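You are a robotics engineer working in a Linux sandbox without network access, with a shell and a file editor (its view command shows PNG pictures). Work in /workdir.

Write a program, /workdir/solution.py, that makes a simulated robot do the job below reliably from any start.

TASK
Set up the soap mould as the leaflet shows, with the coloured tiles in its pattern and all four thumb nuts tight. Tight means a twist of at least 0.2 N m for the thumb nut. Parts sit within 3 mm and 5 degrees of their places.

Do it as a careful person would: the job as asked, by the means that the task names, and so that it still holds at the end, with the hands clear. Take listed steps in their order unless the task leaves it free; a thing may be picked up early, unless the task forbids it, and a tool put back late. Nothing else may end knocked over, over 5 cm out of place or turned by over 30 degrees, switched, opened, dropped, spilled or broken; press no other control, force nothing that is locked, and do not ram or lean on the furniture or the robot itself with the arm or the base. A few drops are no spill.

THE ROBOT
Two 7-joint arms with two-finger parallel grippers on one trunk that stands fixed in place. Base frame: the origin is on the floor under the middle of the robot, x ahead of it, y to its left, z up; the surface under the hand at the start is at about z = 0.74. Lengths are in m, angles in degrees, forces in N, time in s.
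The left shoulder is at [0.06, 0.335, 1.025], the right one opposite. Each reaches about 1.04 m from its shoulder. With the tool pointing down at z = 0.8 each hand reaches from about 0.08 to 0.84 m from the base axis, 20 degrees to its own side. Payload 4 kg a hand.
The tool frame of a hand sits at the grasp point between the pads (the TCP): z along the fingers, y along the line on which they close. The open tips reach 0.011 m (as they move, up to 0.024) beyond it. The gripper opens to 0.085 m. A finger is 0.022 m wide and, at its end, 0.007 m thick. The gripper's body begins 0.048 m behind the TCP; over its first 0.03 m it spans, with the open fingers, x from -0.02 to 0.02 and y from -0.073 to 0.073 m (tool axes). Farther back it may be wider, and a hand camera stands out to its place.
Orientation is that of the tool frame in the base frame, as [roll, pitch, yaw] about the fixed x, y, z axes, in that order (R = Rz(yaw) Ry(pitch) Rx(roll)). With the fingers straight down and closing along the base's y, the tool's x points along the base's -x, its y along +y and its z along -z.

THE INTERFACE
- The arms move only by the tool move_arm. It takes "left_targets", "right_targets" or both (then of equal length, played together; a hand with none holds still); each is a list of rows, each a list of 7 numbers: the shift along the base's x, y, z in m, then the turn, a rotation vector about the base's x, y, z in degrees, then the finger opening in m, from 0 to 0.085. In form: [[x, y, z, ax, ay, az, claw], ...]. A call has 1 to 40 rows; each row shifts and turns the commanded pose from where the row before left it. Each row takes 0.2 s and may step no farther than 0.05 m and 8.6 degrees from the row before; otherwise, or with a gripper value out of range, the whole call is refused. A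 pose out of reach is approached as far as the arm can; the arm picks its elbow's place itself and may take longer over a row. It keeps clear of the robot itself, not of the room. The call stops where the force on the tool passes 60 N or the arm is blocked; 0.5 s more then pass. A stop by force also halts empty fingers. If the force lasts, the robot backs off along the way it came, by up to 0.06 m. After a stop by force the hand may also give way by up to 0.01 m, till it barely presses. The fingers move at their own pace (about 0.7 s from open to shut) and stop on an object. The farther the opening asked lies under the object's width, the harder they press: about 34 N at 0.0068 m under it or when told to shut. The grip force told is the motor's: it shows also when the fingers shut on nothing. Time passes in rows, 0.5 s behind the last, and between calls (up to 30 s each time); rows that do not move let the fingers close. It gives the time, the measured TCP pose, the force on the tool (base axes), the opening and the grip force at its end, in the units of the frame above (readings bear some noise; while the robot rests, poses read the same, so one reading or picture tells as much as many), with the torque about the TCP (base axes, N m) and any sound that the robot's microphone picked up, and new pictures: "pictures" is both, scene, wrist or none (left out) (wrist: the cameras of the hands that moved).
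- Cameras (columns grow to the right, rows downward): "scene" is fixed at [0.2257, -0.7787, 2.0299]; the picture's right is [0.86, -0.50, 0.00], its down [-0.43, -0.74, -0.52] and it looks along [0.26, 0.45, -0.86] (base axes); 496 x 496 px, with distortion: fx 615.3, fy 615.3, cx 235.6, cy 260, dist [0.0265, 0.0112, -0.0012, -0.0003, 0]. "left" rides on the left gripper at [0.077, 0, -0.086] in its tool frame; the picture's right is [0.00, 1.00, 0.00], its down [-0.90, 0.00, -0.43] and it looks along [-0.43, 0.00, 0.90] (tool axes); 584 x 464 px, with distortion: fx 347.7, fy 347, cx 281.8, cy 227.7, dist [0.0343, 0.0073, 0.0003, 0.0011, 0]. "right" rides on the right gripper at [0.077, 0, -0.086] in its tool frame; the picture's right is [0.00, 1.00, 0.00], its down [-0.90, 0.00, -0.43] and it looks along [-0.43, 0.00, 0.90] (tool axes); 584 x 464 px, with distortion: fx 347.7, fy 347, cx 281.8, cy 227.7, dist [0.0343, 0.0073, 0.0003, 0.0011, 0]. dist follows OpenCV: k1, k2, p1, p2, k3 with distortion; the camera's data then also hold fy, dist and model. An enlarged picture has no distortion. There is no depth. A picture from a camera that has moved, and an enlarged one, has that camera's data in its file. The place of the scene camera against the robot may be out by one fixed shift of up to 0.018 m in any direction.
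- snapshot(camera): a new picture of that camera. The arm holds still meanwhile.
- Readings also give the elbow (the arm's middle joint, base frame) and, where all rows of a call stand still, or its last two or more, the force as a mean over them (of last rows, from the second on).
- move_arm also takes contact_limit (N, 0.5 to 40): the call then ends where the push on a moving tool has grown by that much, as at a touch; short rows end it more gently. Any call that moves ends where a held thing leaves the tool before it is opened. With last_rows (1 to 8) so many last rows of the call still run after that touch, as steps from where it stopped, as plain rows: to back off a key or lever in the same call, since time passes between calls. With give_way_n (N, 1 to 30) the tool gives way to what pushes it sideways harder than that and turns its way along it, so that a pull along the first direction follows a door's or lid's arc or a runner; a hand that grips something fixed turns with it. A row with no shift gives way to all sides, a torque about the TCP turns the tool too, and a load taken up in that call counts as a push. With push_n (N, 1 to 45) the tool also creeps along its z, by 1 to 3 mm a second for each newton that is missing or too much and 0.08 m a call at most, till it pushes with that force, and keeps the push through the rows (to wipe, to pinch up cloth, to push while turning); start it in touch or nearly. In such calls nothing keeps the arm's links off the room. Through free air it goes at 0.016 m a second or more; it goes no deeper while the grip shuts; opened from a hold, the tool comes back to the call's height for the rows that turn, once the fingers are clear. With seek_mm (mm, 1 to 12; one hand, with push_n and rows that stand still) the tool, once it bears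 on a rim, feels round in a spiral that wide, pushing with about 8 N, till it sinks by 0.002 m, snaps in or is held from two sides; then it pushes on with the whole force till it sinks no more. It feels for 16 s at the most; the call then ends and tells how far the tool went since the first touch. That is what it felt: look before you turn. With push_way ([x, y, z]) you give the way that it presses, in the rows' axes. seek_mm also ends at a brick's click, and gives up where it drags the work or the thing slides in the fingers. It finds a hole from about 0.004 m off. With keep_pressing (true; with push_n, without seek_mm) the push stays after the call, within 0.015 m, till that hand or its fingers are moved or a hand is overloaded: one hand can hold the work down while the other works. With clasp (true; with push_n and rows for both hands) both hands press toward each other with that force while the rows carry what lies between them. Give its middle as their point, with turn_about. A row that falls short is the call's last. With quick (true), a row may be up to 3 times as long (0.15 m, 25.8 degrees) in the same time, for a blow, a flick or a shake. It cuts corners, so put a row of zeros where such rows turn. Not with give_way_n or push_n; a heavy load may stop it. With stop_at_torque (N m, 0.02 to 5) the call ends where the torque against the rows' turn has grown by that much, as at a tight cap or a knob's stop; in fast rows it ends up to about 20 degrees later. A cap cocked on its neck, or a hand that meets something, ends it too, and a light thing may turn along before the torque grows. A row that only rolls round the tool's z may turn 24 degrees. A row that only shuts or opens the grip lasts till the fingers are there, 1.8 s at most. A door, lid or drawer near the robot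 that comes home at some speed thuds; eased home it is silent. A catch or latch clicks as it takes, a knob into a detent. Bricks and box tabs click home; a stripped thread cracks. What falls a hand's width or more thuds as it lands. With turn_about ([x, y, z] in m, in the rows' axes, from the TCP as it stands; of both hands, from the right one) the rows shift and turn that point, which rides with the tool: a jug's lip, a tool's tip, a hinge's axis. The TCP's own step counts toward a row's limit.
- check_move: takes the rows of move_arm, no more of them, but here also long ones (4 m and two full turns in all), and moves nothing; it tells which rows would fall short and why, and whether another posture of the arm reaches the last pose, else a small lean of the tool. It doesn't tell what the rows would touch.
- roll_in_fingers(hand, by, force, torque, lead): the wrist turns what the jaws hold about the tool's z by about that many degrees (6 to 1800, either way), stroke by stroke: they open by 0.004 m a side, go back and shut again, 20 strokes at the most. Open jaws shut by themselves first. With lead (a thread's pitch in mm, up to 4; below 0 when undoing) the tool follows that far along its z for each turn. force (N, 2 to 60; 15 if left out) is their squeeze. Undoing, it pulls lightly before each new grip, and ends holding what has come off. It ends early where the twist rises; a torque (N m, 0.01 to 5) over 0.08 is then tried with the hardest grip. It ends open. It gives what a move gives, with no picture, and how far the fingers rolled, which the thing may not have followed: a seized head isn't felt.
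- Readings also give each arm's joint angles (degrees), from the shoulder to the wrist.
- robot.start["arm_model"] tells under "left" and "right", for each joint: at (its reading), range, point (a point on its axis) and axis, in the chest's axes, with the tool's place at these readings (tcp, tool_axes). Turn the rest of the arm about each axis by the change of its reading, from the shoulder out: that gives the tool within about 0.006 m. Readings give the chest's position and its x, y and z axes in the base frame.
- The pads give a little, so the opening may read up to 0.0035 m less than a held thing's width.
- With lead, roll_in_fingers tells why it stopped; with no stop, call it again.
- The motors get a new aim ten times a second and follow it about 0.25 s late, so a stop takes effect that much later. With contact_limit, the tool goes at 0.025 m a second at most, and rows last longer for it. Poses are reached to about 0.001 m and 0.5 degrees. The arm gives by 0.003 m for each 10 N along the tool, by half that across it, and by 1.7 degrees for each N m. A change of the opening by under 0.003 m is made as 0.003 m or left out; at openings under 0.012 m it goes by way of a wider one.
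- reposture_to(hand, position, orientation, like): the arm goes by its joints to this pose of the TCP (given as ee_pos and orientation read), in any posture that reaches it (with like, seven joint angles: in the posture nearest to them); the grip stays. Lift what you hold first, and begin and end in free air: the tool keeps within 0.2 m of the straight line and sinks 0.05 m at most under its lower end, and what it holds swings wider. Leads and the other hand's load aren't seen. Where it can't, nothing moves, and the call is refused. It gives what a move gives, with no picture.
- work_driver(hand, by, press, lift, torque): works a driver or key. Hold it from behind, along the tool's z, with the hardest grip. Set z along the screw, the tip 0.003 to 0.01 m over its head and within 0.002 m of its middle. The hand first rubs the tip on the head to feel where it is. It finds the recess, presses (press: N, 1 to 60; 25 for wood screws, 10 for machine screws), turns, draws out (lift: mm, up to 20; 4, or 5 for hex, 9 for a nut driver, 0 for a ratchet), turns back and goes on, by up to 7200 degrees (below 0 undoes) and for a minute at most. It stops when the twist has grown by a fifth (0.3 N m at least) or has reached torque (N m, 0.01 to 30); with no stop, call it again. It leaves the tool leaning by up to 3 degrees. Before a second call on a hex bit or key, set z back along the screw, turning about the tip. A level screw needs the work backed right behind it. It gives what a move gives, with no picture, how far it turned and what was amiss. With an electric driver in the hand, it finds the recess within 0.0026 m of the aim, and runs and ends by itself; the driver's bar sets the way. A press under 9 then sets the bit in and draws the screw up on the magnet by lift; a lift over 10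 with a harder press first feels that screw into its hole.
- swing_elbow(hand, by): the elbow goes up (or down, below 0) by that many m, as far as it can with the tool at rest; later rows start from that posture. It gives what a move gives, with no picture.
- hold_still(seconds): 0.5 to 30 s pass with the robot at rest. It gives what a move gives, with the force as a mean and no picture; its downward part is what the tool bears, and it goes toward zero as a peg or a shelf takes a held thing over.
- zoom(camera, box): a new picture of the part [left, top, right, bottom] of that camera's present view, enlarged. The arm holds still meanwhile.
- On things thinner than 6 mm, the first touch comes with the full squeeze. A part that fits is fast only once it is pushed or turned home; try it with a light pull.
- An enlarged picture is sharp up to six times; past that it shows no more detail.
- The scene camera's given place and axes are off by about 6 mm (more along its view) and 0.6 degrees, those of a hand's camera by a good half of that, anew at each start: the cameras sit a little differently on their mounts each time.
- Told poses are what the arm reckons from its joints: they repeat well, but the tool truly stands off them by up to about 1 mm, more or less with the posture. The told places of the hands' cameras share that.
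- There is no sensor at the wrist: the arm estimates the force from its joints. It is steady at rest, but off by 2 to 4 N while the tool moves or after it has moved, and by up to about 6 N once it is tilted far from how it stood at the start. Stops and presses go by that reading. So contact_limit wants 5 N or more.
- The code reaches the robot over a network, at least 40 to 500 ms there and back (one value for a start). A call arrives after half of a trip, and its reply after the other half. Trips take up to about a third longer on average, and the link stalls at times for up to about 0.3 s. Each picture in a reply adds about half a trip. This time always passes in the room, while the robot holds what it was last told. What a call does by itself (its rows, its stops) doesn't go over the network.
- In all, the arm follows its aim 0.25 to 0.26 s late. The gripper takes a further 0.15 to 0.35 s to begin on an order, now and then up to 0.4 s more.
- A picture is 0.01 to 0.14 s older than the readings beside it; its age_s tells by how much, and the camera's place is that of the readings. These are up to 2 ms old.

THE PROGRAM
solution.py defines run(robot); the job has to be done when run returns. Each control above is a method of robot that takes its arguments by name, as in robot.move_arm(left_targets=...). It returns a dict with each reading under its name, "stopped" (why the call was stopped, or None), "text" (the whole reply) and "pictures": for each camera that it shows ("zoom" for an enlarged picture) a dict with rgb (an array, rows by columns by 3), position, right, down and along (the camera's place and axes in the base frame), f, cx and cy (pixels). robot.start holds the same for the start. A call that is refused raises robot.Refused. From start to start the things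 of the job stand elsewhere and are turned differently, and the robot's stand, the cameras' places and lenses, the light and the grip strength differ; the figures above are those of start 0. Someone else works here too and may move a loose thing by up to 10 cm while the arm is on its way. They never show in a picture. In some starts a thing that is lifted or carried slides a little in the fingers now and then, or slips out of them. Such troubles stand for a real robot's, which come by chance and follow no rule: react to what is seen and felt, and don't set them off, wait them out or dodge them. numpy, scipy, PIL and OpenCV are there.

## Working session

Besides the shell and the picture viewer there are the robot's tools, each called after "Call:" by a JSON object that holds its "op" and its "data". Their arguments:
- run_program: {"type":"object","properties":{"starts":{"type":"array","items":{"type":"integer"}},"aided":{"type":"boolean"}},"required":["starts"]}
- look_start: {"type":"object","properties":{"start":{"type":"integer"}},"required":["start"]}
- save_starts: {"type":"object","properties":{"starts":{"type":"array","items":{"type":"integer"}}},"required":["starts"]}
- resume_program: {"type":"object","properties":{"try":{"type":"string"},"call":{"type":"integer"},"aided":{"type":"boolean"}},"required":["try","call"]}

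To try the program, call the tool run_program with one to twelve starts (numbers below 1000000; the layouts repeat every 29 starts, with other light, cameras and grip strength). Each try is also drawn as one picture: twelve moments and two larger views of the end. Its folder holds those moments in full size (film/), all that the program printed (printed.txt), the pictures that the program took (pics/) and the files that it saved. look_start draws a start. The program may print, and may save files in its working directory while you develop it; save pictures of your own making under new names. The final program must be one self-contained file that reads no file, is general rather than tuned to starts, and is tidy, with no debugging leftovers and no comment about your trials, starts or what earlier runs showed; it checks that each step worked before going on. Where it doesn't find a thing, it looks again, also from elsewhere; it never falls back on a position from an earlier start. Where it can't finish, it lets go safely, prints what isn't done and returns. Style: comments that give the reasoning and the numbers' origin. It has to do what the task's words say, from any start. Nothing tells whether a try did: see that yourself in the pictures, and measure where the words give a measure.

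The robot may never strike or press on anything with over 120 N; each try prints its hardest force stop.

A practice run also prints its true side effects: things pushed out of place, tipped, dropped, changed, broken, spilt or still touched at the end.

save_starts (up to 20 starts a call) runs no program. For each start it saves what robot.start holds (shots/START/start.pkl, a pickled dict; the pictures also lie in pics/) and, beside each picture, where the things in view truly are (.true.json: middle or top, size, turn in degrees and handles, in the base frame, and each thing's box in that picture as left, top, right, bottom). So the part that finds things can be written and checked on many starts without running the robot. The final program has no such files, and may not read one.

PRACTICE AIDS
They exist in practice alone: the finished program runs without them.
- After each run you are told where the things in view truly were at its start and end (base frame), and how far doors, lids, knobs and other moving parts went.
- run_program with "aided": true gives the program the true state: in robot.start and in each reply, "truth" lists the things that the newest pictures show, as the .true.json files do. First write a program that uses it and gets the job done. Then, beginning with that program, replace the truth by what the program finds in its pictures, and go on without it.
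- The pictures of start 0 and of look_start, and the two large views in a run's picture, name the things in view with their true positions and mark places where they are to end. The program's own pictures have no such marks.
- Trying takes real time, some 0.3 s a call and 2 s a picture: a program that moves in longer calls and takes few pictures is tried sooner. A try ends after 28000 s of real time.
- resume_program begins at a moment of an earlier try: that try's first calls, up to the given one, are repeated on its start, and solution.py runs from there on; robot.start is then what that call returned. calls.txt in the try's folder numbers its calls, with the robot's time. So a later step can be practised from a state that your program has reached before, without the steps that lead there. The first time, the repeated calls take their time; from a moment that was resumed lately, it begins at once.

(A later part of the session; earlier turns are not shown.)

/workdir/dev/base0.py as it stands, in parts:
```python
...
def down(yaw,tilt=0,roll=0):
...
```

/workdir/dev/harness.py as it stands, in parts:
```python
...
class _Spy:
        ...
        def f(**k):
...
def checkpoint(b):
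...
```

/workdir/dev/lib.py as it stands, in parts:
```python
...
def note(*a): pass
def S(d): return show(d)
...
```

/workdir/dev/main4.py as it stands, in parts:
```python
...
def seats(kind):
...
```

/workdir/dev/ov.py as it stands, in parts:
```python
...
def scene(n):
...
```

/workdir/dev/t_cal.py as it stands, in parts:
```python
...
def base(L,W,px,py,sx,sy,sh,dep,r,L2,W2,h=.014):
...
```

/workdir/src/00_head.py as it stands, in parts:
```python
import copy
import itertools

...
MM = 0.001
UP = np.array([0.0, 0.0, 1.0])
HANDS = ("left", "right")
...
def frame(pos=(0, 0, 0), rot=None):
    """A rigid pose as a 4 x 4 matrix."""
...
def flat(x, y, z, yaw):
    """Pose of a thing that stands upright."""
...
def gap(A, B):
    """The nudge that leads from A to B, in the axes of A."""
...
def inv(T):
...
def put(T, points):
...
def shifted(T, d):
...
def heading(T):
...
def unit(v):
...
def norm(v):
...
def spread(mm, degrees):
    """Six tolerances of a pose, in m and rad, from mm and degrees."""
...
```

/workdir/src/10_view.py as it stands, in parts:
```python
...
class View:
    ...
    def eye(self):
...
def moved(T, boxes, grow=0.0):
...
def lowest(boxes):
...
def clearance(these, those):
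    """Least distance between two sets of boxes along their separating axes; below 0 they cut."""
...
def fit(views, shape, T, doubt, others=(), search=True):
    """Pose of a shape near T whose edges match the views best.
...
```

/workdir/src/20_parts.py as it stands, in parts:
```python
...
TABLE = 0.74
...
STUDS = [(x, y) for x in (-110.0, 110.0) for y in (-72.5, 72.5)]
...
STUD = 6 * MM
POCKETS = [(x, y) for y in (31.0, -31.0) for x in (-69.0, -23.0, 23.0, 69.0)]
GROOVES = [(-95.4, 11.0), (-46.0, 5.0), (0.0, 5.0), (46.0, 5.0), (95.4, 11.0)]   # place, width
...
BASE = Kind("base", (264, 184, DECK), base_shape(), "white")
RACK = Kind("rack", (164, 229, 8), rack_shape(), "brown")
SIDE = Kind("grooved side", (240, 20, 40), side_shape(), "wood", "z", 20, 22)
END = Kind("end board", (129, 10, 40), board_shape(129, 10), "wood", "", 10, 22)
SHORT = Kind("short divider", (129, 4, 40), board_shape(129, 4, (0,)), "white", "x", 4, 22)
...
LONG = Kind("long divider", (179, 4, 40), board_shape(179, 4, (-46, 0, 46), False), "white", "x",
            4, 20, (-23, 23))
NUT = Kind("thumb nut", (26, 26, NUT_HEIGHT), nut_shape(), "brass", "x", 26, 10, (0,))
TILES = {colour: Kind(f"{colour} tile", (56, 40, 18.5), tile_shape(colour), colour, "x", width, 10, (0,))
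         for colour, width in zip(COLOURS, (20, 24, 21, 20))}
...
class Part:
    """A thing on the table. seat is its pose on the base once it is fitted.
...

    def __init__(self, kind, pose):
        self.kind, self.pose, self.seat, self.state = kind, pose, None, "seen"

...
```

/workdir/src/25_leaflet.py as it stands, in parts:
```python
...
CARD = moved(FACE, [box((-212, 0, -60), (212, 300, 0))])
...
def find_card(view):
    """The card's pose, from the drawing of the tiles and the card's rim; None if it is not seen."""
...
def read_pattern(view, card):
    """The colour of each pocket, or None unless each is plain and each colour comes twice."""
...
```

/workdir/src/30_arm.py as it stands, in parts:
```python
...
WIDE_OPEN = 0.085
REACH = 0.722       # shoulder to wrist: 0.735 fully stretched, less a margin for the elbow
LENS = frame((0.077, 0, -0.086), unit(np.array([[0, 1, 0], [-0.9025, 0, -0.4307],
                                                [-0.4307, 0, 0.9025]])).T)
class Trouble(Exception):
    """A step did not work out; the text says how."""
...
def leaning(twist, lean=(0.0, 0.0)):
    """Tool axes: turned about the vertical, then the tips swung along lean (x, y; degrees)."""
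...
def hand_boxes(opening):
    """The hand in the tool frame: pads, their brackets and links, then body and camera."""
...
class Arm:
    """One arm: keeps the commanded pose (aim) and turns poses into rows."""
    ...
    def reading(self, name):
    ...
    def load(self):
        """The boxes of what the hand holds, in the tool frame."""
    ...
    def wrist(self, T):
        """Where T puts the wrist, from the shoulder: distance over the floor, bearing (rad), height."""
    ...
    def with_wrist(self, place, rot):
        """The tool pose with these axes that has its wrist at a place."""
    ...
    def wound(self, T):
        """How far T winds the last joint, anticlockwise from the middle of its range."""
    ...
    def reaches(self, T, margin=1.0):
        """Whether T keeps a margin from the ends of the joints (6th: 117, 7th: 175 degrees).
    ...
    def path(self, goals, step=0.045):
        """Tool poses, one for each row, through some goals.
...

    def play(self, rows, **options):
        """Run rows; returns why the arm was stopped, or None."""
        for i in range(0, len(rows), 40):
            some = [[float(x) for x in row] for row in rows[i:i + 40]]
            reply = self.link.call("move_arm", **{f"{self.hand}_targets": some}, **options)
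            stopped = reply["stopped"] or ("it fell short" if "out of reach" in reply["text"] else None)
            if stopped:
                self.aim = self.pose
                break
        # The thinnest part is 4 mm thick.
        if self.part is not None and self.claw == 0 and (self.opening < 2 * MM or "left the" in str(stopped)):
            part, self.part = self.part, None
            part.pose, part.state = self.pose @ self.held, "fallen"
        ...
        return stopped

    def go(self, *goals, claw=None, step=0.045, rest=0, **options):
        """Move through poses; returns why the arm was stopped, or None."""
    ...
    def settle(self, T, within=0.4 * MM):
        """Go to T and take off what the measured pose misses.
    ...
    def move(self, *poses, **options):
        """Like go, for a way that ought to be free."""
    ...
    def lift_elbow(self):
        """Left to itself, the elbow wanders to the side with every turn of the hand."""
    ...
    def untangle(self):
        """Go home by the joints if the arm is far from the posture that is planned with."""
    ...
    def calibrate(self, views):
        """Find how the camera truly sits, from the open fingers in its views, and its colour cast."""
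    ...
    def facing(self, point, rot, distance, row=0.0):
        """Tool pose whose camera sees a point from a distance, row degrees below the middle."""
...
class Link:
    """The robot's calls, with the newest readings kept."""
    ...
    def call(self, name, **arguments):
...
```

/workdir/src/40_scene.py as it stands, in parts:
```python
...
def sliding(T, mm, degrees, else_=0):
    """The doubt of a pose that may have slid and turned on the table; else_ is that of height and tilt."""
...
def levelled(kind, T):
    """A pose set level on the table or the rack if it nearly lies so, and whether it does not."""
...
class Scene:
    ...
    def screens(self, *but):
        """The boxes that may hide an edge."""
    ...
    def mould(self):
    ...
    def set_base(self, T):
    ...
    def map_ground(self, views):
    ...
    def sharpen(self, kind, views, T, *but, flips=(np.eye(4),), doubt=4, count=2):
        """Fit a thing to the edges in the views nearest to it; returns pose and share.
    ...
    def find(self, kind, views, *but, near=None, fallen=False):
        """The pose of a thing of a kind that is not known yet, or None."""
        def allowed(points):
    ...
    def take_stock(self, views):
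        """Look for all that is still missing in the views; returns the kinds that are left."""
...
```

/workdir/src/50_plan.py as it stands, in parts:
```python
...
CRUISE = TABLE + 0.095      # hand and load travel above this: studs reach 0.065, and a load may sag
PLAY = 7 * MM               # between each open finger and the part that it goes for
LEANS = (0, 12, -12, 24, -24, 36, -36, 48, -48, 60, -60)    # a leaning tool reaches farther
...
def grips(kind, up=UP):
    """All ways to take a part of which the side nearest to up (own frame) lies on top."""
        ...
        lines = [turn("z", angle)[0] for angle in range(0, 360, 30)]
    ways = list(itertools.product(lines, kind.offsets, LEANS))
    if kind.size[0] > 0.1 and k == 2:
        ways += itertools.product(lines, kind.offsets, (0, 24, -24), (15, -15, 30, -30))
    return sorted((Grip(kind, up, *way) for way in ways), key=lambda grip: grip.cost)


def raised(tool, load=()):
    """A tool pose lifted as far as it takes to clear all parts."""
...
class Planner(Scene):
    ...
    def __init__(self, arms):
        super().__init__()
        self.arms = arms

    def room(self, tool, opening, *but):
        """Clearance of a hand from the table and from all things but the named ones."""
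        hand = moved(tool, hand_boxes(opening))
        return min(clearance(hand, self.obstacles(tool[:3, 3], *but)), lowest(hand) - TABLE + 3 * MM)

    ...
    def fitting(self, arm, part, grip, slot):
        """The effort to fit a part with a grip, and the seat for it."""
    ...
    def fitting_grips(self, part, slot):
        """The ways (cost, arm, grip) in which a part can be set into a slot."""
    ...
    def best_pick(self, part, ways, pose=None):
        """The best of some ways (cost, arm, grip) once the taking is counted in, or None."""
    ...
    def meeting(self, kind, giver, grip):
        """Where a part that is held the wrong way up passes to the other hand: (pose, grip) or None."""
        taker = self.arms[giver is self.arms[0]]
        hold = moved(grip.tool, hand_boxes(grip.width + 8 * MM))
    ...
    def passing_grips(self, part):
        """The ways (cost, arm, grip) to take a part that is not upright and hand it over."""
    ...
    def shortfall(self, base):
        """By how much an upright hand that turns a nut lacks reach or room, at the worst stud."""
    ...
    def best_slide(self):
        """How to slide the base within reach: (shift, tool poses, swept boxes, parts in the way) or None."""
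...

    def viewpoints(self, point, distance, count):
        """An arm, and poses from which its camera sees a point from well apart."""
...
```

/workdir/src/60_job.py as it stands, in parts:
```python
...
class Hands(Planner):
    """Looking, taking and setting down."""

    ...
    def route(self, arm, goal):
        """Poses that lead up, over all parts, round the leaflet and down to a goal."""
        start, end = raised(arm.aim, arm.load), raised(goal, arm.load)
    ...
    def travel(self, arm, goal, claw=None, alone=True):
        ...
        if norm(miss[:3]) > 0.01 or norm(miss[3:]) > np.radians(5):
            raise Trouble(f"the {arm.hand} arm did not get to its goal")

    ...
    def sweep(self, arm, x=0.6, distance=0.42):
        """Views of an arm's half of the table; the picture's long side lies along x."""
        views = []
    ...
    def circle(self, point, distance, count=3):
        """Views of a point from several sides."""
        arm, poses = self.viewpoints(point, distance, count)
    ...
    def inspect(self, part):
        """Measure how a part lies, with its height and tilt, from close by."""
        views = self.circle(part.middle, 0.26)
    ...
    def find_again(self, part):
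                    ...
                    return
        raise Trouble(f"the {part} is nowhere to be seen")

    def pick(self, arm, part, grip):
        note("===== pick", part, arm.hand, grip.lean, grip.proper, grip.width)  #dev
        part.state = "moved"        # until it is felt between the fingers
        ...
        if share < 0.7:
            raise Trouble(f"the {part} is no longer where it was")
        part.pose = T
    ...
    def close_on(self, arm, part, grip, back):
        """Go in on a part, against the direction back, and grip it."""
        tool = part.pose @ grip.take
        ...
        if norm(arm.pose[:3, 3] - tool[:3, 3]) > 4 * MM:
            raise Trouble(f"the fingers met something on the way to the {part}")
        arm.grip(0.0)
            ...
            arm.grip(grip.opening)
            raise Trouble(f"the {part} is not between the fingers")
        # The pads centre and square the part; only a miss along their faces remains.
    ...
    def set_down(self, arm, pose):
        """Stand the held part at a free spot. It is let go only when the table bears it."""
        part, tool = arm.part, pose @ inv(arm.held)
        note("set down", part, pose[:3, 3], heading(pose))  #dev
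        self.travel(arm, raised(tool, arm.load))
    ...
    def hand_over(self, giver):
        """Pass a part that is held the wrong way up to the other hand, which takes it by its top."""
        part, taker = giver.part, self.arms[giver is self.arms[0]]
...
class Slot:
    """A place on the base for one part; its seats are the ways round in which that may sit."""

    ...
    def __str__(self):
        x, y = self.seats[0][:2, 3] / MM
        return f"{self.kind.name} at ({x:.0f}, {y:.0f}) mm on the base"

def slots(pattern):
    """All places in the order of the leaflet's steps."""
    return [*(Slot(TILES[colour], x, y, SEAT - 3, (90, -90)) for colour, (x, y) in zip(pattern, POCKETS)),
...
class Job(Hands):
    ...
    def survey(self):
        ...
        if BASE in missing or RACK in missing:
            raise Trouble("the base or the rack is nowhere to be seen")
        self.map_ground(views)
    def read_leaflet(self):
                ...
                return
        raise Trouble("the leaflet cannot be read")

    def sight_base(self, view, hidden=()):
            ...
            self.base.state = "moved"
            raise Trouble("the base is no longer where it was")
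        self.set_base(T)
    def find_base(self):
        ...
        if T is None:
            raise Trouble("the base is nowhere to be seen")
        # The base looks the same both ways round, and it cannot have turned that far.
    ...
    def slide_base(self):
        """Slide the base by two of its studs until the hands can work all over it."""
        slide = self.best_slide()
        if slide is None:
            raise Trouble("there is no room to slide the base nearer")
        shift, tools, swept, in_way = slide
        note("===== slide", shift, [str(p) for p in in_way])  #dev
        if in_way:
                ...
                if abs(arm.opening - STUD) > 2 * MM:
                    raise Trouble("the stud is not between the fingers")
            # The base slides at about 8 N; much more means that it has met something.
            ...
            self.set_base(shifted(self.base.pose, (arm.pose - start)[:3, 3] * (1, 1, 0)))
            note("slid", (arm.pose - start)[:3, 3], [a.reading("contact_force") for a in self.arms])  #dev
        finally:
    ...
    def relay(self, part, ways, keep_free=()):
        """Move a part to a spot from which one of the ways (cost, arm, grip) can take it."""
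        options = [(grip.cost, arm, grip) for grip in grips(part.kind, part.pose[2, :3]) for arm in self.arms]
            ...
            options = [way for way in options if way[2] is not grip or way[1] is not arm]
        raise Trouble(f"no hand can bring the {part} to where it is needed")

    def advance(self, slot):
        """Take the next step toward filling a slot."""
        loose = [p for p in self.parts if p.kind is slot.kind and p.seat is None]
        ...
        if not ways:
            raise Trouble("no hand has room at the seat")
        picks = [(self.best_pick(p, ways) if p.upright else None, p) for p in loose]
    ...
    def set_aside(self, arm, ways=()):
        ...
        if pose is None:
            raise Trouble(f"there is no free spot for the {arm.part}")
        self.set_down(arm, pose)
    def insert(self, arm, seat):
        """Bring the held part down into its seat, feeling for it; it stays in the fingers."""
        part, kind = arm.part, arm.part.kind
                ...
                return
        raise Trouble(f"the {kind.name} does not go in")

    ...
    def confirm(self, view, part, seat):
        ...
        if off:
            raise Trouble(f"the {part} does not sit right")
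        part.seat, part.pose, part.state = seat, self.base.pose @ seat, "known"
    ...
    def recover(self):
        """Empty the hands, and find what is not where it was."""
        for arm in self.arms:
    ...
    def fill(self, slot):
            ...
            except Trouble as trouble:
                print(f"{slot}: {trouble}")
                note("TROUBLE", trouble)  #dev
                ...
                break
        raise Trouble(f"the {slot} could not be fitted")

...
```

```bash
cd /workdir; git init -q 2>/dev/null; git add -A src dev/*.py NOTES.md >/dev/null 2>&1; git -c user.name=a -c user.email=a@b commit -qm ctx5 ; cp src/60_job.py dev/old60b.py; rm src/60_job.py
cat > src/60_hands.py <<'E'


# ---------------------------------------------------------------- handling

class Hands(Planner):
    """Looking, taking and setting down."""

    def __init__(self, robot):
        link = Link(robot)
        super().__init__([Arm(link, hand) for hand in HANDS])

    def route(self, arm, goal):
        """Poses that lead up, over all parts, round the leaflet and down to a goal."""
        start, end = raised(arm.aim, arm.load), raised(goal, arm.load)
        routes = []
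        # Where the direct way is no good, the arm draws in before it swings.
        for radius in (REACH, 0.62, 0.54, 0.46):
            inner = [arm.with_wrist(np.minimum(arm.wrist(T), (radius, np.inf, np.inf)), T[:3, :3]) for T in (start, end)]
            # A hand that swings from one lean to another may dip on the way.
            dip = max(0.0, CRUISE - 0.012 - lowest(arm.swept([start, *inner, end])))
            poses = [start, *(shifted(T, UP * dip) for T in inner), end]
            poses = [T for T, before in zip([*poses, goal], [arm.aim, *poses]) if not np.allclose(T, before)]
            faults = (sum(not arm.reaches(T, 0.3) for T in arm.path(poses))
                      + 100 * (clearance(arm.swept(poses), self.card) < 6 * MM))
            routes.append((faults, poses))
            if not faults:
                break
        return min(routes, key=lambda route: route[0])[1]

    def travel(self, arm, goal, claw=None, alone=True):
        """Take a hand to a pose in free air; alone: the other arm makes way first."""
        if alone:
            self.park(self.other(arm))
        # In free air the measured pose is the true commanded one; the reckoned one drifts.
        arm.aim = arm.pose
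        if claw is not None and raised(arm.aim)[2, 3] > arm.aim[2, 3] + 0.01:
            arm.move(raised(arm.aim))       # the fingers must not spread among the parts
        arm.move(*self.route(arm, goal), claw=claw, rest=2)
        miss = gap(goal, arm.pose)
        if norm(miss[:3]) > 0.01 or norm(miss[3:]) > np.radians(5):
            raise Trouble(f"the {arm.hand} arm did not get to its goal")
        arm.lift_elbow()

    def park(self, arm):
        if norm(arm.pose[:3, 3] - arm.home[:3, 3]) > 0.015:
            self.travel(arm, arm.home, alone=False)

    def look_from(self, arm, pose):
        self.travel(arm, pose, WIDE_OPEN)
        return arm.look()

    def sweep(self, arm, x=0.6, distance=0.42):
        """Views of an arm's half of the table; the picture's long side lies along x."""
        rot = leaning(90 * arm.side, (0, -12 * arm.side))
        return [self.look_from(arm, arm.facing((x, y * arm.side, TABLE), rot, distance, -13.5))
                for y in (0.46, 0.23, 0.0)]

    def circle(self, point, distance, count=3):
        """Views of a point from several sides."""
        arm, poses = self.viewpoints(point, distance, count)
        return [self.look_from(arm, T) for T in poses]

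    def inspect(self, part):
        """Measure how a part lies, with its height and tilt, from close by."""
        views = self.circle(part.middle, 0.26)
        for doubt, flips in ((10, part.kind.flips), (3, part.kind.flips[:1])):
            T, share = self.sharpen(part.kind, views, part.pose, part, flips=flips, doubt=doubt, count=3)
            note("inspect", part, S(gap(part.pose, T)), share, T[2])  #dev
            part.pose = T
        part.state = "known" if share > 0.7 else "moved"

    def find_again(self, part):
        """Look for a part round where it was, then all over the table, then in the mould."""
        spot = np.r_[part.middle[:2], TABLE]
        looks = [lambda: self.circle(spot, 0.38), lambda: self.sweep(self.arms[0]) + self.sweep(self.arms[1]),
                 lambda: self.circle(self.base.middle, 0.3, 4)]
        for look in looks:
            views = look()
            for fallen in (False, True)[part.state == "fallen":]:
                T = self.find(part.kind, views, part, fallen=fallen)
                if T is not None:
                    part.pose, part.state = T, "seen"
                    return
        raise Trouble(f"the {part} is nowhere to be seen")

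    def pick(self, arm, part, grip):
        note("===== pick", part, arm.hand, grip.lean, grip.proper, grip.width)  #dev
        self.travel(arm, raised(part.pose @ grip.take), grip.opening)
        view, doubt = arm.look(), sliding(part.pose, 5, 3 * (part.kind is not NUT))
        # From afar it is easy to mistake which face of a side has the grooves.
        starts = [part.pose @ flip for flip in part.kind.flips if flip[2, 2] > 0 and (part.upright or flip[0, 0] > 0)]
        fits = [fit([view], part.kind.shape, T, doubt, self.screens(part)) for T in starts]
        best = np.argmax([share for _, share, _ in fits])
        T, share, _ = fits[best]
        note("sight", S(gap(part.pose, T)), [round(f[1], 2) for f in fits])  #dev
        if share < 0.7:
            part.state = "moved"
            raise Trouble(f"the {part} is no longer where it was")
        part.pose = T
        if best:
            raise Trouble(f"the {part} stands the other way round")
        part.state = "moved"        # until it is felt between the fingers
        self.close_on(arm, part, grip, UP)
        arm.move(shifted(arm.aim, UP * 0.02), step=0.01)

    def close_on(self, arm, part, grip, back):
        """Go in on a part, against the direction back, and grip it."""
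        tool = part.pose @ grip.take
        arm.aim = arm.pose
        arm.move(shifted(tool, back * 0.035))
        arm.go(shifted(tool, arm.aim[:3, 3] - arm.pose[:3, 3]), contact_limit=10)
        if norm(arm.pose[:3, 3] - tool[:3, 3]) > 4 * MM:
            raise Trouble(f"the fingers met something on the way to the {part}")
        arm.grip(0.0)
        miss = gap(tool, arm.pose)
        note("grip", arm.opening, S(miss))  #dev
        if abs(arm.opening - grip.width) > 2 * MM:
            arm.grip(grip.opening)
            raise Trouble(f"the {part} is not between the fingers")
        # The pads centre and square the part; only a miss along their faces remains.
        arm.part, arm.way, arm.held = part, grip, inv(grip.tool @ frame(miss[:3] * (1, 0, 1)))

    def let_go(self, arm, play=PLAY, back=UP):
        part, arm.part = arm.part, None
        part.pose = arm.pose @ arm.held
        arm.grip(arm.way.width + 2 * play)
        arm.aim = arm.pose
        arm.move(raised(shifted(arm.aim, back * 0.06)), rest=1)

    def set_down(self, arm, pose):
        """Stand the held part at a free spot. It is let go only when the table bears it."""
        part, tool = arm.part, pose @ inv(arm.held)
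        note("set down", part, pose[:3, 3], heading(pose))  #dev
        self.travel(arm, raised(tool, arm.load))
        arm.move(shifted(tool, UP * 0.025))
        arm.go(shifted(tool, -UP * 0.006), step=0.003, contact_limit=8)
        note("touch", S(gap(tool, arm.pose)))  #dev
        self.let_go(arm)
        T, share, _ = fit([arm.look()], part.kind.shape, pose, sliding(pose, 6, 4), self.screens(part))
        note("stands", S(gap(pose, T)), share)  #dev
        part.pose, part.state = T, "known" if share > 0.7 else "fallen"

    def set_aside(self, arm, ways=()):
        pose, _ = self.spot(arm, arm.part, arm.way, ways)
        if pose is None:
            raise Trouble(f"there is no free spot for the {arm.part}")
        self.set_down(arm, pose)

    def relay(self, part, ways, keep_free=()):
        """Move a part to a spot from which one of the ways (cost, arm, grip) can take it."""
        options = [(grip.cost, arm, grip) for grip in grips(part.kind, part.pose[2, :3]) for arm in self.arms]
        for _ in range(6):
            best = self.best_pick(part, options)
            if best is None:
                break
            _, arm, grip = best
            pose, serves = self.spot(arm, part, grip, ways, keep_free)
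            if serves:
                self.pick(arm, part, grip)
                return self.set_down(arm, pose)
            options = [way for way in options if way[2] is not grip or way[1] is not arm]
        part.state = "moved"        # perhaps it does not lie as was thought
        raise Trouble(f"no hand can bring the {part} to where it is needed")

    def hand_over(self, giver):
        """Pass a part that is held the wrong way up to the other hand, which takes it by its top."""
        part, taker = giver.part, self.other(giver)
        pose, grip = self.meeting(part.kind, giver, giver.way)
        self.travel(giver, pose @ inv(giver.held))
        part.pose = giver.pose @ giver.held
        back = part.pose[:3, 2]
        self.travel(taker, shifted(part.pose @ grip.tool, back * 0.07), grip.opening, alone=False)
        giver.move(rest=1)
        T, share, _ = fit([taker.look()], part.kind.shape, part.pose, spread(4, 3),
                          moved(giver.pose, hand_boxes(giver.opening), MM))
        note("offered", S(gap(part.pose, T)), share)  #dev
        if share > 0.7:
            part.pose = T
        try:
            self.close_on(taker, part, grip, back)
        except Trouble:
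            taker.move(shifted(taker.pose, back * 0.08))
            raise
        self.let_go(giver, 4 * MM, -giver.pose[:3, 2])
        self.park(giver)
        return taker
E
cat > src/70_job.py <<'E'


# --------------------------------------------------------------------- job

# Little sideways moves (mm, along and across the part) that feel for a pocket, a stud or a groove.
RING = [(1.6, 0), (0, 1.6), (-1.6, 0), (0, -1.6), (1.6, 0), (0, 0)]
CROSS = [(0, 1.5), (0, 0), (2.2, 0), (-2.2, 0), (0, 0), (0, -1.2), (0, 0)]
LINE = [(2.2, 0), (-2.2, 0), (0, 0)]
# Height over its seat at which a part meets the mould, how far aside it is landed, how it feels.
# A board that lands beside its grooves bears on both sides and is levelled by that.
ENTRY = {SIDE: (50.3, 0, RING), END: (40, -2.5, CROSS), SHORT: (40, -2.5, CROSS), LONG: (40, 0, LINE),
         NUT: (10.3, 0, None), **{kind: (3, 0, RING) for kind in TILES.values()}}
SEAT = 14.7     # the deck as the boards feel it; the pockets are 3 deep


class Slot:
    """A place on the base for one part; its seats are the ways round in which that may sit."""

    def __init__(self, kind, x, y, z, yaws):
        self.kind, self.part, self.done = kind, None, False
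        self.seats = [flat(x * MM, y * MM, z * MM, yaw) for yaw in yaws]

    def __str__(self):
        x, y = self.seats[0][:2, 3] / MM
        return f"{self.kind.name} at ({x:.0f}, {y:.0f}) mm on the base"


def slots(pattern):
    """All places in the order of the leaflet's steps."""
    return [*(Slot(TILES[colour], x, y, SEAT - 3, (90, -90)) for colour, (x, y) in zip(pattern, POCKETS)),
            Slot(SIDE, 0, 70, SEAT, [180]), Slot(SIDE, 0, -70, SEAT, [0]),
            *(Slot(END, x, 0, SEAT, (90, -90)) for x, width in GROOVES if width > 10),
            *(Slot(SHORT, x, 0, SEAT, (90, -90)) for x, width in GROOVES if width < 10),
            Slot(LONG, 0, 0, SEAT, (0, 180)),
            *(Slot(NUT, x, y, SEAT + 40, range(0, 360, 90)) for x, y in STUDS)]


class Job(Hands):

    def __init__(self, robot):
        super().__init__(robot)
        self.slots = []

    def survey(self):
        views = []
        for arm in self.arms:
            views += self.sweep(arm)
            arm.calibrate(views[-3:])
        self.read_leaflet()
        missing = self.take_stock(views)
        for arm, (x, distance) in itertools.product(self.arms, ((0.5, 0.33), (0.66, 0.36))):
            if missing:
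                note("missing", [kind.name for kind in missing])  #dev
                more = self.sweep(arm, x, distance)
                views += more
                missing = self.take_stock(more)
        if BASE in missing or RACK in missing:
            raise Trouble("the base or the rack is nowhere to be seen")
        self.map_ground(views)

    def read_leaflet(self):
        for place in ((0.62, -0.1, 1.08), (0.6, 0.08, 1.1), (0.68, -0.2, 1.06), (0.58, 0.0, 1.02)):
            view = self.look_from(self.arms[1], frame(place, leaning(0, (30, 0))))
            card = find_card(view)
            pattern = card is not None and read_pattern(view, card)
            if pattern:
                self.card, self.slots = moved(card, CARD), slots(pattern)
                return
        raise Trouble("the leaflet cannot be read")

    def sight_base(self, views, hidden=()):
        """Measure the base anew in some views; the parts on it count as well."""
        held = [arm.part for arm in self.arms]
        loose = [b for p in self.parts if p.seat is None and p not in held for b in p.solids]
        T, share, count = fit(views, self.mould(), self.base.pose, spread((3, 3, 1), (0, 0, 1)), [*hidden, *loose])
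        note("base", S(gap(self.base.pose, T)), share, count)  #dev
        if share < 0.6:
            self.base.state = "moved"
            raise Trouble("the base is no longer where it was")
        self.set_base(T)

    def find_base(self):
        views = self.circle(self.base.middle, 0.4)
        T = self.find(BASE, views, self.base, *(p for p in self.parts if p.seat is not None))
        if T is None:
            raise Trouble("the base is nowhere to be seen")
        # The base looks the same both ways round, and it cannot have turned that far.
        self.set_base(T @ flat(0, 0, 0, 180 * round(heading(inv(T) @ self.base.pose) / 180)))
        self.base.state = "known"

    def slide_base(self):
        """Slide the base by two of its studs until the hands can work all over it."""
        slide = self.best_slide()
        if slide is None:
            raise Trouble("there is no room to slide the base nearer")
        shift, tools, swept, in_way = slide
        note("===== slide", shift, [str(p) for p in in_way])  #dev
        if in_way:
            return self.relay(in_way[0], (), swept)
        holds, hands = [inv(self.base.pose) @ tool for tool in tools], []
        try:
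            for arm, hold in zip(self.arms, holds):
                self.travel(arm, raised(self.base.pose @ hold), STUD + 2 * PLAY, alone=not hands)
                self.sight_base([arm.look()], hands)
                arm.aim = arm.pose
                arm.go(self.base.pose @ hold, contact_limit=10)
                arm.grip(0.0)
                note("stud", arm.opening, S(gap(self.base.pose @ hold, arm.pose)))  #dev
                if abs(arm.opening - STUD) > 2 * MM:
                    raise Trouble("the stud is not between the fingers")
                hands += moved(arm.pose, hand_boxes(STUD))
            # The base slides at about 8 N; much more means that it has met something.
            start, n = arm.pose, int(np.ceil(norm(shift) / 0.004))
            for count in np.diff([*range(0, n, 40), n]):
                rows = [[*map(float, shift / n), 0, 0, 0, 0.0]] * count
                if arm.link.call("move_arm", left_targets=rows, right_targets=rows, contact_limit=25)["stopped"]:
                    break
            self.set_base(shifted(self.base.pose, (arm.pose - start)[:3, 3] * (1, 1, 0)))
            note("slid", (arm.pose - start)[:3, 3] * 1e3, [a.reading("contact_force") for a in self.arms])  #dev
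        finally:
            for arm in self.arms:
                arm.aim = arm.pose
                arm.grip(STUD + 2 * PLAY)
            for arm in self.arms:
                arm.move(raised(shifted(arm.pose, UP * 0.06)))
        self.park(self.arms[0])
        self.sight_base([arm.look()])

    def advance(self, slot):
        """Take the next step toward filling a slot."""
        if slot.part is not None:
            return self.tighten(slot)
        loose = [p for p in self.parts if p.kind is slot.kind and p.seat is None]
        if not loose:
            return self.parts.append(Part(slot.kind, self.rack.pose, "moved"))
        ways = self.fitting_grips(loose[0], slot)
        if self.shortfall(self.base.pose) > 0.008 and (slot.kind is NUT or not ways):
            return self.slide_base()
        if not ways:
            raise Trouble("no hand has room at the seat")
        picks = [(self.best_pick(p, ways) if p.upright else None, p) for p in loose]
        best, part = min(picks, key=lambda pick: (pick[0] or (1000 + (not pick[1].upright),))[0])
        if part.state == "seen" and (part.kind is END or not part.upright or levelled(part.kind, part.pose)[1]):
            return self.inspect(part)
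        if not part.upright:
            passing = self.passing_grips(part)
            best = self.best_pick(part, passing)
            if best is None:
                return self.relay(part, passing)
        elif best is None:
            return self.relay(part, ways)
        _, arm, grip = best
        self.pick(arm, part, grip)
        if not grip.proper:
            arm = self.hand_over(arm)
        effort, seat = self.fitting(arm, part, arm.way, slot)
        if effort == np.inf:
            return self.set_aside(arm, ways)
        self.insert(arm, seat)
        self.let_go(arm, 5 * MM)
        part.state = "fallen"       # until it is seen to sit right
        if part.kind is not NUT and not self.confirm(arm, part, seat):
            raise Trouble(f"the {part} does not sit right")
        part.seat, part.pose, part.state = seat, self.base.pose @ seat, "known"
        slot.part, slot.done = part, part.kind is not NUT

    def insert(self, arm, seat):
        """Bring the held part down into its seat, feeling for it; it stays in the fingers."""
        kind = arm.part.kind
        entry, aside, pattern = ENTRY[kind]
        entry *= MM

        def tool(height, across=0.0):
            return self.base.pose @ seat @ frame((0, across * MM, height)) @ inv(arm.held)

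        def height():
            return (inv(self.base.pose @ seat) @ arm.pose @ arm.held)[2, 3]

        for width in (1.0, 1.7):
            self.travel(arm, raised(tool(0), arm.load))
            view = arm.look()
            if kind.tile or kind is NUT:
                # A round boss may squeeze along the pads, and any part may have slid down in them.
                doubt = spread((6, 0.5, 9), (0, 5, 3)) if kind.tile else spread((4, 4, 9), 0)
                T, share, _ = fit([view], kind.shape, arm.pose @ arm.held, doubt)
                note("in hand", S(gap(arm.pose @ arm.held, T)), share)  #dev
                if share > 0.6:
                    arm.held = inv(arm.pose) @ T
            self.sight_base([view], moved(arm.pose, arm.load, 2 * MM))
            arm.aim = arm.pose
            # A part that has slid hangs lower than reckoned, by up to 16 mm.
            arm.settle(tool(entry + 0.018, aside))
            over = arm.aim
            touched = arm.go(shifted(over, -UP * (height() - entry + 0.0035)), step=0.0015, contact_limit=7)
            note("land", bool(touched), (height() - entry) * 1e3, arm.reading("contact_force"))  #dev
            if kind is NUT:
                # The stud's narrow tip grips a nut's face too well for a blind pattern.
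                arm.go(rest=1, push_n=8, seek_mm=3 * width)
                note("sought", height() * 1e3, S(gap(tool(0), arm.pose)))  #dev
                # The thread begins 5 mm over the seat.
                if abs(height() - 0.005) < 0.0025:
                    return
                continue
            # The arm gives 0.3 mm for each N: 2.5 mm too deep keep it pressing with about 8 N.
            middle = frame((*over[:2, 3], arm.aim[2, 3] - 0.0025 * bool(touched)), over[:3, :3])
            axes = (self.base.pose @ seat)[:3, :3]
            arm.go(middle, *(shifted(middle, axes @ (width * x, width * y - aside, -1.5 * (k + 1) / len(pattern)) * MM)
                             for k, (x, y) in enumerate(pattern)), step=0.0011)
            note("swept", (height() - entry) * 1e3, (arm.pose[2, 3] - arm.aim[2, 3]) * 1e3, arm.reading("contact_force"))  #dev
            if kind.tile:
                return
            touched = arm.go(shifted(arm.aim, -UP * (height() - 0.004)), step=0.004, contact_limit=10)
            touched = touched or arm.go(shifted(arm.aim, -UP * (height() + 0.004)), step=0.0015, contact_limit=10)
            note("bottom", bool(touched), height() * 1e3, arm.reading("contact_force"))  #dev
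            # A board that is held up stands 20 mm high or more.
            if height() < 0.018:
                if kind in (SIDE, END):
                    # The play is taken out outward, which leaves the most room for what comes between.
                    outward = self.base.pose[:3, :3] @ unit(seat[:3, 3] * (1, 1, 0))
                    arm.go(shifted(arm.aim, outward * 0.0018 + UP * 0.003 * (not touched)), step=0.001)
                return
        raise Trouble(f"the {kind.name} does not go in")

    def sits(self, views, part, seat):
        """Whether some views show a part in its seat, well within the 3 mm and 5 degrees allowed."""
        self.sight_base(views, moved(self.base.pose @ seat, [part.kind.hull], 3 * MM))
        place = self.base.pose @ seat
        doubt = spread(2, 2 * (part.kind is not NUT))
        T, share, count = fit(views, part.kind.shape, place, doubt, self.screens(part), search=False)
        note("seated", part, S(gap(place, T)), share, count)  #dev
        return share > 0.75 and (np.abs(gap(place, T)) < spread(2.3, 3)).all()

    def confirm(self, arm, part, seat):
        """See whether a part that was just let go sits right."""
        place = self.base.pose @ seat
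        middle, views = put(place, part.kind.hull[0][:3, 3]), [arm.look()]
        if not part.kind.tile:
            # The camera has looked along the board; its height shows only from aside.
            across = unit(np.cross(views[0].eye - middle, UP))
            poses = sorted(self.lookouts(arm, middle, 0.26), key=lambda T: abs(arm.wound(T) - arm.wound_now) / 4000
                           - min(0.12, abs(((T @ LENS)[:3, 3] - middle) @ across)))
            views += [self.look_from(arm, T) for T in poses[:1]]
        return self.sits(views, part, seat) or self.sits(self.circle(middle, 0.26), part, seat)

    def tighten(self, slot):
        """Turn a nut that stands on its stud down until it is tight."""
        nut = slot.part
        ways = self.fitting_grips(nut, slot)
        if not ways:
            raise Trouble("no hand has room at the nut")
        _, arm, grip = ways[0]
        nut.seat = self.fitting(arm, nut, grip, slot)[1]
        note("===== tighten", arm.hand)  #dev
        self.travel(arm, raised(self.base.pose @ nut.seat @ grip.tool), grip.opening)
        self.sight_base([arm.look()], moved(np.eye(4), nut.bulk, 5 * MM))
        try:
            self.close_on(arm, nut, grip, UP)
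        except Trouble:
            slot.part, nut.seat, nut.state = None, None, "fallen"
            raise
        arm.part, rolled = None, 0
        for _ in range(6):
            reply = arm.link.call("roll_in_fingers", hand=arm.hand, by=1080, force=15, torque=0.35, lead=1.0)
            rolled += reply["fingers rolled"]
            note("rolled", reply["fingers rolled"], reply["stopped"], S(gap(nut.pose @ grip.tool, arm.pose)))  #dev
            if reply["stopped"] and reply["fingers rolled"] < 30:
                break
        arm.aim, arm.claw = arm.pose, arm.opening
        arm.move(raised(shifted(arm.aim, UP * 0.06)), rest=1)
        slot.done = self.confirm(arm, nut, nut.seat)
        if not slot.done:
            raise Trouble("the nut is not down yet")

    def recover(self):
        """Empty the hands, and find what is not where it was."""
        for arm in self.arms:
            arm.untangle()
            if arm.part is not None:
                self.set_aside(arm)
        if self.base.state == "moved":
            self.find_base()
        for part in self.parts:
            if part.state in ("moved", "fallen"):
                self.find_again(part)

    def fill(self, slot):
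        troubles = 0
        for _ in range(25):
            try:
                self.recover()
                self.advance(slot)
            except Trouble as trouble:
                print(f"{slot}: {trouble}")
                note("TROUBLE", trouble)  #dev
                troubles += 1
            if slot.done:
                return
            if troubles > 6:
                break
        raise Trouble(f"the {slot} could not be fitted")

    def finish(self):
        """Leave the hands empty and clear of the work."""
        for arm in self.arms:
            with contextlib.suppress(Trouble):
                if arm.part is not None:
                    self.set_aside(arm)
            with contextlib.suppress(Trouble):
                if arm.part is not None:
                    arm.go(shifted(arm.pose, -UP * 0.3), step=0.005, contact_limit=8)
                    self.let_go(arm)
            with contextlib.suppress(Trouble):
                self.park(arm)


def run(robot):
    job = Job(robot)
    try:
        job.survey()
        for slot in job.slots:
            checkpoint(job)  #dev
            job.fill(slot)
        print("The mould is set up and its nuts are tight.")
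    except Trouble as trouble:
        print(f"Given up: {trouble}.")
        print("Not done:", "; ".join(str(slot) for slot in job.slots if not slot.done) or "all of it")
    finally:
        job.finish()
E
python - <<'E'
def sub(p,a,b):
    s=open(p).read(); assert a in s,(p,a); open(p,'w').write(s.replace(a,b))
sub('src/00_head.py','import copy\n','import contextlib\nimport copy\n')
sub('src/20_parts.py','''    def __init__(self, kind, pose):
        self.kind, self.pose, self.seat, self.state = kind, pose, None, "seen"''','''    def __init__(self, kind, pose, state="seen"):
        self.kind, self.pose, self.seat, self.state = kind, pose, None, state''')
sub('src/30_arm.py','''    def play(self, rows''','''    def swept(self, goals):
        """The boxes of hand and load all along the way through some goals."""
        return [b for T in [self.aim, *self.path(goals)][1:] or [self.aim] for b in moved(T, [*hand_boxes(0.05), *self.load])]

    def play(self, rows''')
sub('src/30_arm.py','[self.aim, *self.path(goals)][1:] or [self.aim]','self.path(goals) or [self.aim]')
sub('src/50_plan.py','''        self.arms = arms

''','''        self.arms = arms

    def other(self, arm):
        return self.arms[arm is self.arms[0]]

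''')
sub('src/50_plan.py','taker = self.arms[giver is self.arms[0]]','taker = self.other(giver)')
s=open('src/50_plan.py').read(); a=s.index('    def viewpoints')
s=s[:a]+'''    def lookouts(self, arm, point, distance):
        """Poses from which an arm's camera sees a point from a distance."""
        outward = unit((point - arm.shoulder)[:2])
        poses = [raised(arm.facing(point, leaning(twist, outward * lean), distance, -5))
                 for lean in (0, -15, 15, -30, 30, 45) for twist in range(0, 360, 30)]
        return [T for T in poses if arm.reaches(T) and self.room(T, WIDE_OPEN) > 0.015]

    def viewpoints(self, point, distance, count):
        """An arm, and poses from which its camera sees a point from well apart."""
        arm = self.arms[int(point[1] < 0)]
        poses = self.lookouts(arm, point, distance)
        chosen = sorted(poses, key=lambda T: norm((T @ LENS)[:2, 3] - point[:2]))[:1]
        while 0 < len(chosen) < count:
            # Apart counts up to 0.6 of the distance: beyond that a steeper view is better.
            chosen.append(max(poses, key=lambda T: 0.2 * (T @ LENS)[2, 3] + min(
                0.6 * distance, *(norm((T @ LENS - C @ LENS)[:3, 3]) for C in chosen))))
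        return arm, sorted(chosen, key=lambda T: abs(arm.wound(T) - np.copysign(180, arm.wound_now)))
'''
s=s.replace('''    ways = list(itertools.product(lines, kind.offsets, LEANS))
    if kind.size[0] > 0.1 and k == 2:
''','''    ways = list(itertools.product(lines, kind.offsets, LEANS))
    if kind.size[0] > 0.1 and k == 1:
        # A board that lies close along something else may still be free at an end.
        ways += itertools.product(lines, (kind.size[0] / 2 - 0.012) * np.array([1, -1]), LEANS)
    if kind.size[0] > 0.1 and k == 2:
''')
open('src/50_plan.py','w').write(s)
E
cat > dev/dry.py <<'E'
import lib
from ov import *
import time
class Rb:
    start=pickle.load(open('/workdir/shots/0/start.pkl','rb'))
def fake_pose(a): return a.aim
class Dry(Job):
    def travel(s,arm,goal,claw=None,alone=True):
        if alone and not np.allclose(s.other(arm).aim,s.other(arm).home): s.travel(s.other(arm),s.other(arm).home,alone=False)
        r=s.route(arm,goal); P=arm.path(r); bad=sum(not arm.reaches(T,.3) for T in P); hard=sum(not arm.reaches(T,0) for T in P)
        c=clearance(arm.swept(r),s.card)
        if bad or c<.006: s.log.append(f'<{bad}/{hard}/{len(P)},{c*1e3:.0f}>')
        s.rows+=len(P); arm.aim=goal
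    def pick(s,arm,part,grip):
        s.travel(arm,raised(part.pose@grip.take)); arm.aim=part.pose@grip.take
        s.log.append(f'{part.kind.name[:2]}{arm.hand[0].upper()}{grip.lean or ""}{"" if grip.proper else "*"}{"r"*bool(grip.roll)}'); arm.part,arm.way,arm.held=part,grip,inv(grip.tool)
    def set_down(s,arm,pose):
        s.log[-1]+=f'>({pose[0,3]:.2f},{pose[1,3]:.2f})'; s.travel(arm,raised(pose@inv(arm.held),arm.load)); arm.part.pose=pose; arm.part.state='known'; arm.part=None
    def hand_over(s,giver):
        t=s.other(giver); pose,grip=s.meeting(giver.part.kind,giver,giver.way); s.log[-1]+='~'
        s.travel(giver,pose@inv(giver.held)); s.travel(t,pose@grip.tool,alone=False)
        t.part,t.way,t.held=giver.part,grip,inv(grip.tool); giver.part=None; return t
    def insert(s,arm,seat): s.travel(arm,raised(s.base.pose@seat@inv(arm.held),arm.load)); arm.part=None
    def let_go(s,*a): pass
    def sits(s,*a): return True
    def look_from(s,arm,T): s.travel(arm,T); return arm.look()
    def tighten(s,slot): slot.done=True
    def inspect(s,p):
        v=s.circle(p.middle,.26); p.state='known'
        if len(v)<3: s.log.append('NOVIEW')
    def find_again(s,p): raise Trouble('missing')
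    def slide_base(s):
        pull=s.best_slide()
        if pull is None: raise Trouble('noslide')
        shift,tools,swept,in_way=pull
        if in_way: return s.relay(in_way[0],(),swept)
        s.log.append(f'SLIDE{shift[0]*100:.0f},{shift[1]*100:.0f}'); s.set_base(shifted(s.base.pose,shift))
class V: pass
def _look(a): v=V(); v.eye=(a.aim@LENS)[:3,3]; return v
Arm.look=_look
Arm.wound_now=property(lambda a:a.wound(a.aim))
def make(n):
    j=Dry(Rb); sc=scene(n); j.__dict__.update(sc.__dict__); j.log=[]; j.rows=0
    for a in j.arms: a.aim=a.home
    j.slots=slots([dict(y='yellow',b='blue',g='green',p='pink')[c] for c in 'ybgppgby']); return j
def play(j):
    for slot in j.slots:
        try:
            for _ in range(8):
                j.advance(slot)
                if slot.done: break
            else: j.log.append('LOOP')
        except Trouble as t: j.log.append(f'!!{t}')
if __name__=='__main__':
    for n in map(int,sys.argv[1:]):
        j=make(n); t=time.time(); play(j); print(n,f'{time.time()-t:.0f}s',j.rows,*j.log,flush=True)
E
cd dev; (python dry.py $(seq 29 40) > /tmp/a1 2>&1 &  python dry.py $(seq 41 52) > /tmp/a2 2>&1; wait); cat /tmp/a1 /tmp/a2
```

```text
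29 6s 876 yeR blR grR piR piR grR48>(0.54,-0.18) grR blR24 yeR grL grL enL enL12 shL shL shL loL SLIDE0,-12 thR thR thR thR24>(0.48,-0.28) thR
30 4s 932 yeR blR grL12 piR piR grR24*>(0.48,-0.12) grR blR12 yeR12 grL grR24 enL24 enL shL24 shL12 shL12 loL12 SLIDE-6,2 thR thR thR>(0.46,-0.12) thL thR
31 5s 828 yeR blR grR piR piR grR blR yeR12 grL grR12 enL12 enL shL shL shL loL thR thR thR>(0.48,-0.12) thL thR
32 6s 920 yeR blR grR piR piR grR12 blR yeR grL grL enL enR24 shL shL shL loL thR thR thR thR>(0.48,-0.16) thL
33 4s 823 yeR blR grR piL piR grR blR24*>(0.48,-0.12) blR yeR12 grL grL enL12 enL shL shL shL loL SLIDE-2,-2 thR thR thL thR
34 6s 1011 yeR blR grR piL piR grR blR yeR grL grL enL enL shL shL shL loL thR>(0.48,-0.12) thL thR thR12>(0.48,-0.12) thL thR12>(0.48,-0.12) thR
35 5s 966 yeR12 blL grL piR24 piR24 grR24 blR>(0.54,-0.10) blL12 yeR>(0.54,-0.10) yeL12 grL SLIDE-10,-6 grL12 enL12 enLr>(0.50,0.12) enL shL shL shL loL thR thR thR>(0.52,-0.18) thL thR
36 5s 773 yeR blR grR piR piR grR24 blR yeR12*>(0.38,-0.12) yeR grL grL enL enL shL shL shL loL thR thR thR thR12>(0.38,-0.12) thR
37 5s 876 yeR blR grR piR piL grL blR yeR grL grL enL enL shL shL shL loL thL thR thL thR
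38 5s 1038 yeR blR grR24 piL24 piR grR24 blR24 yeR>(0.48,-0.12) yeL36 grL grR enL enL36 shL shL12 shL24 loL12 SLIDE-10,0 thR thR thR thL
39 5s 924 yeL blL grL piL piR grR blR yeR12 grL grL enL enL shL shL shL loL thR thR thR>(0.48,-0.12) thL thR12>(0.48,-0.12) thL
40 4s 748 yeR blR grR piR piR12 grR12 blR yeL grL grL enL12 enL12 shL shL shL loL thR thR thL thR12>(0.44,-0.12) thR
41 5s 834 yeR blR grL piL piR grL blR yeR grL grL enL enL shL shL shL loL thR thL thL thR
42 5s 883 yeR blR grR12 piL piR12 grR24*>(0.52,-0.12) grR12 blR12 yeR36*>(0.52,-0.12) yeL12 grL grL>(0.52,0.24) grR36 enL24 enL12 shL12 shL12 shL12 loL12 SLIDE-10,-12 thR thR thR thL
43 5s 813 yeR blR grR piR piR grR blR yeR grL grR12 enR enL shL shL shL loL thR thR thR thR
44 9s 1018 yeR blR grR piR piR12 grR blR yeR grL grL enL enL*>(0.36,0.14) enL*~ shL shL shL loL thL thR thR thR12>(0.48,-0.12) thR
45 9s 1134 yeR36>(0.48,-0.02) yeL24 blL grL piR piR12>(0.48,-0.18) piL12 grL36 blL12 yeR12 grL grL SLIDE-8,2 enL enL12*>(0.51,-0.02) enR*~ shL shL shL loL thL thR12>(0.48,-0.12) thL thL24>(0.48,0.00) thL thR
46 6s 1027 yeR blR grL piR piL12 grR blR12 yeR24 grL grL enL enL24*~>(0.48,-0.16) enL shL shL shL12 loL thR thR thR>(0.48,-0.16) thL thR
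47 4s 846 yeR blR grR piR24 piR36>(0.46,-0.08) piR grR blR yeR grL grR enL24 enL shR12 shL12 shL loL thR thR thR thR
48 4s 972 yeR blR grR piR12 piR36*>(0.52,-0.18) piR grR blR yeR grR grL36 enL>(0.48,0.12) enR enL shR24 shL24 shL12 loL12 SLIDE-4,2 thR thR thL thR24>(0.48,-0.12) thR
49 7s 887 yeR blR grR piR piR grL24 blR12 yeR grL grL enL12 enL*~ shL shL shL loL SLIDE2,-12 thR thR thR thR24>(0.46,-0.14) thR
50 4s 781 yeR blR grR piR piR grR blR yeR grL grR12 enL12 enL shL12 shL shL loL thR thR thL thR
51 4s 825 yeR blR grR piR piR grR blR yeR grL grR12 enL12 enL shL12 shL shL loL thR thR thR12>(0.48,-0.12) thL thR
52 4s 862 yeR blR grR piR piR grR12 blR yeR grL grL enL enL shL shL shL loL thR thR thR>(0.42,-0.12) thL thRbash: git: command not found
```

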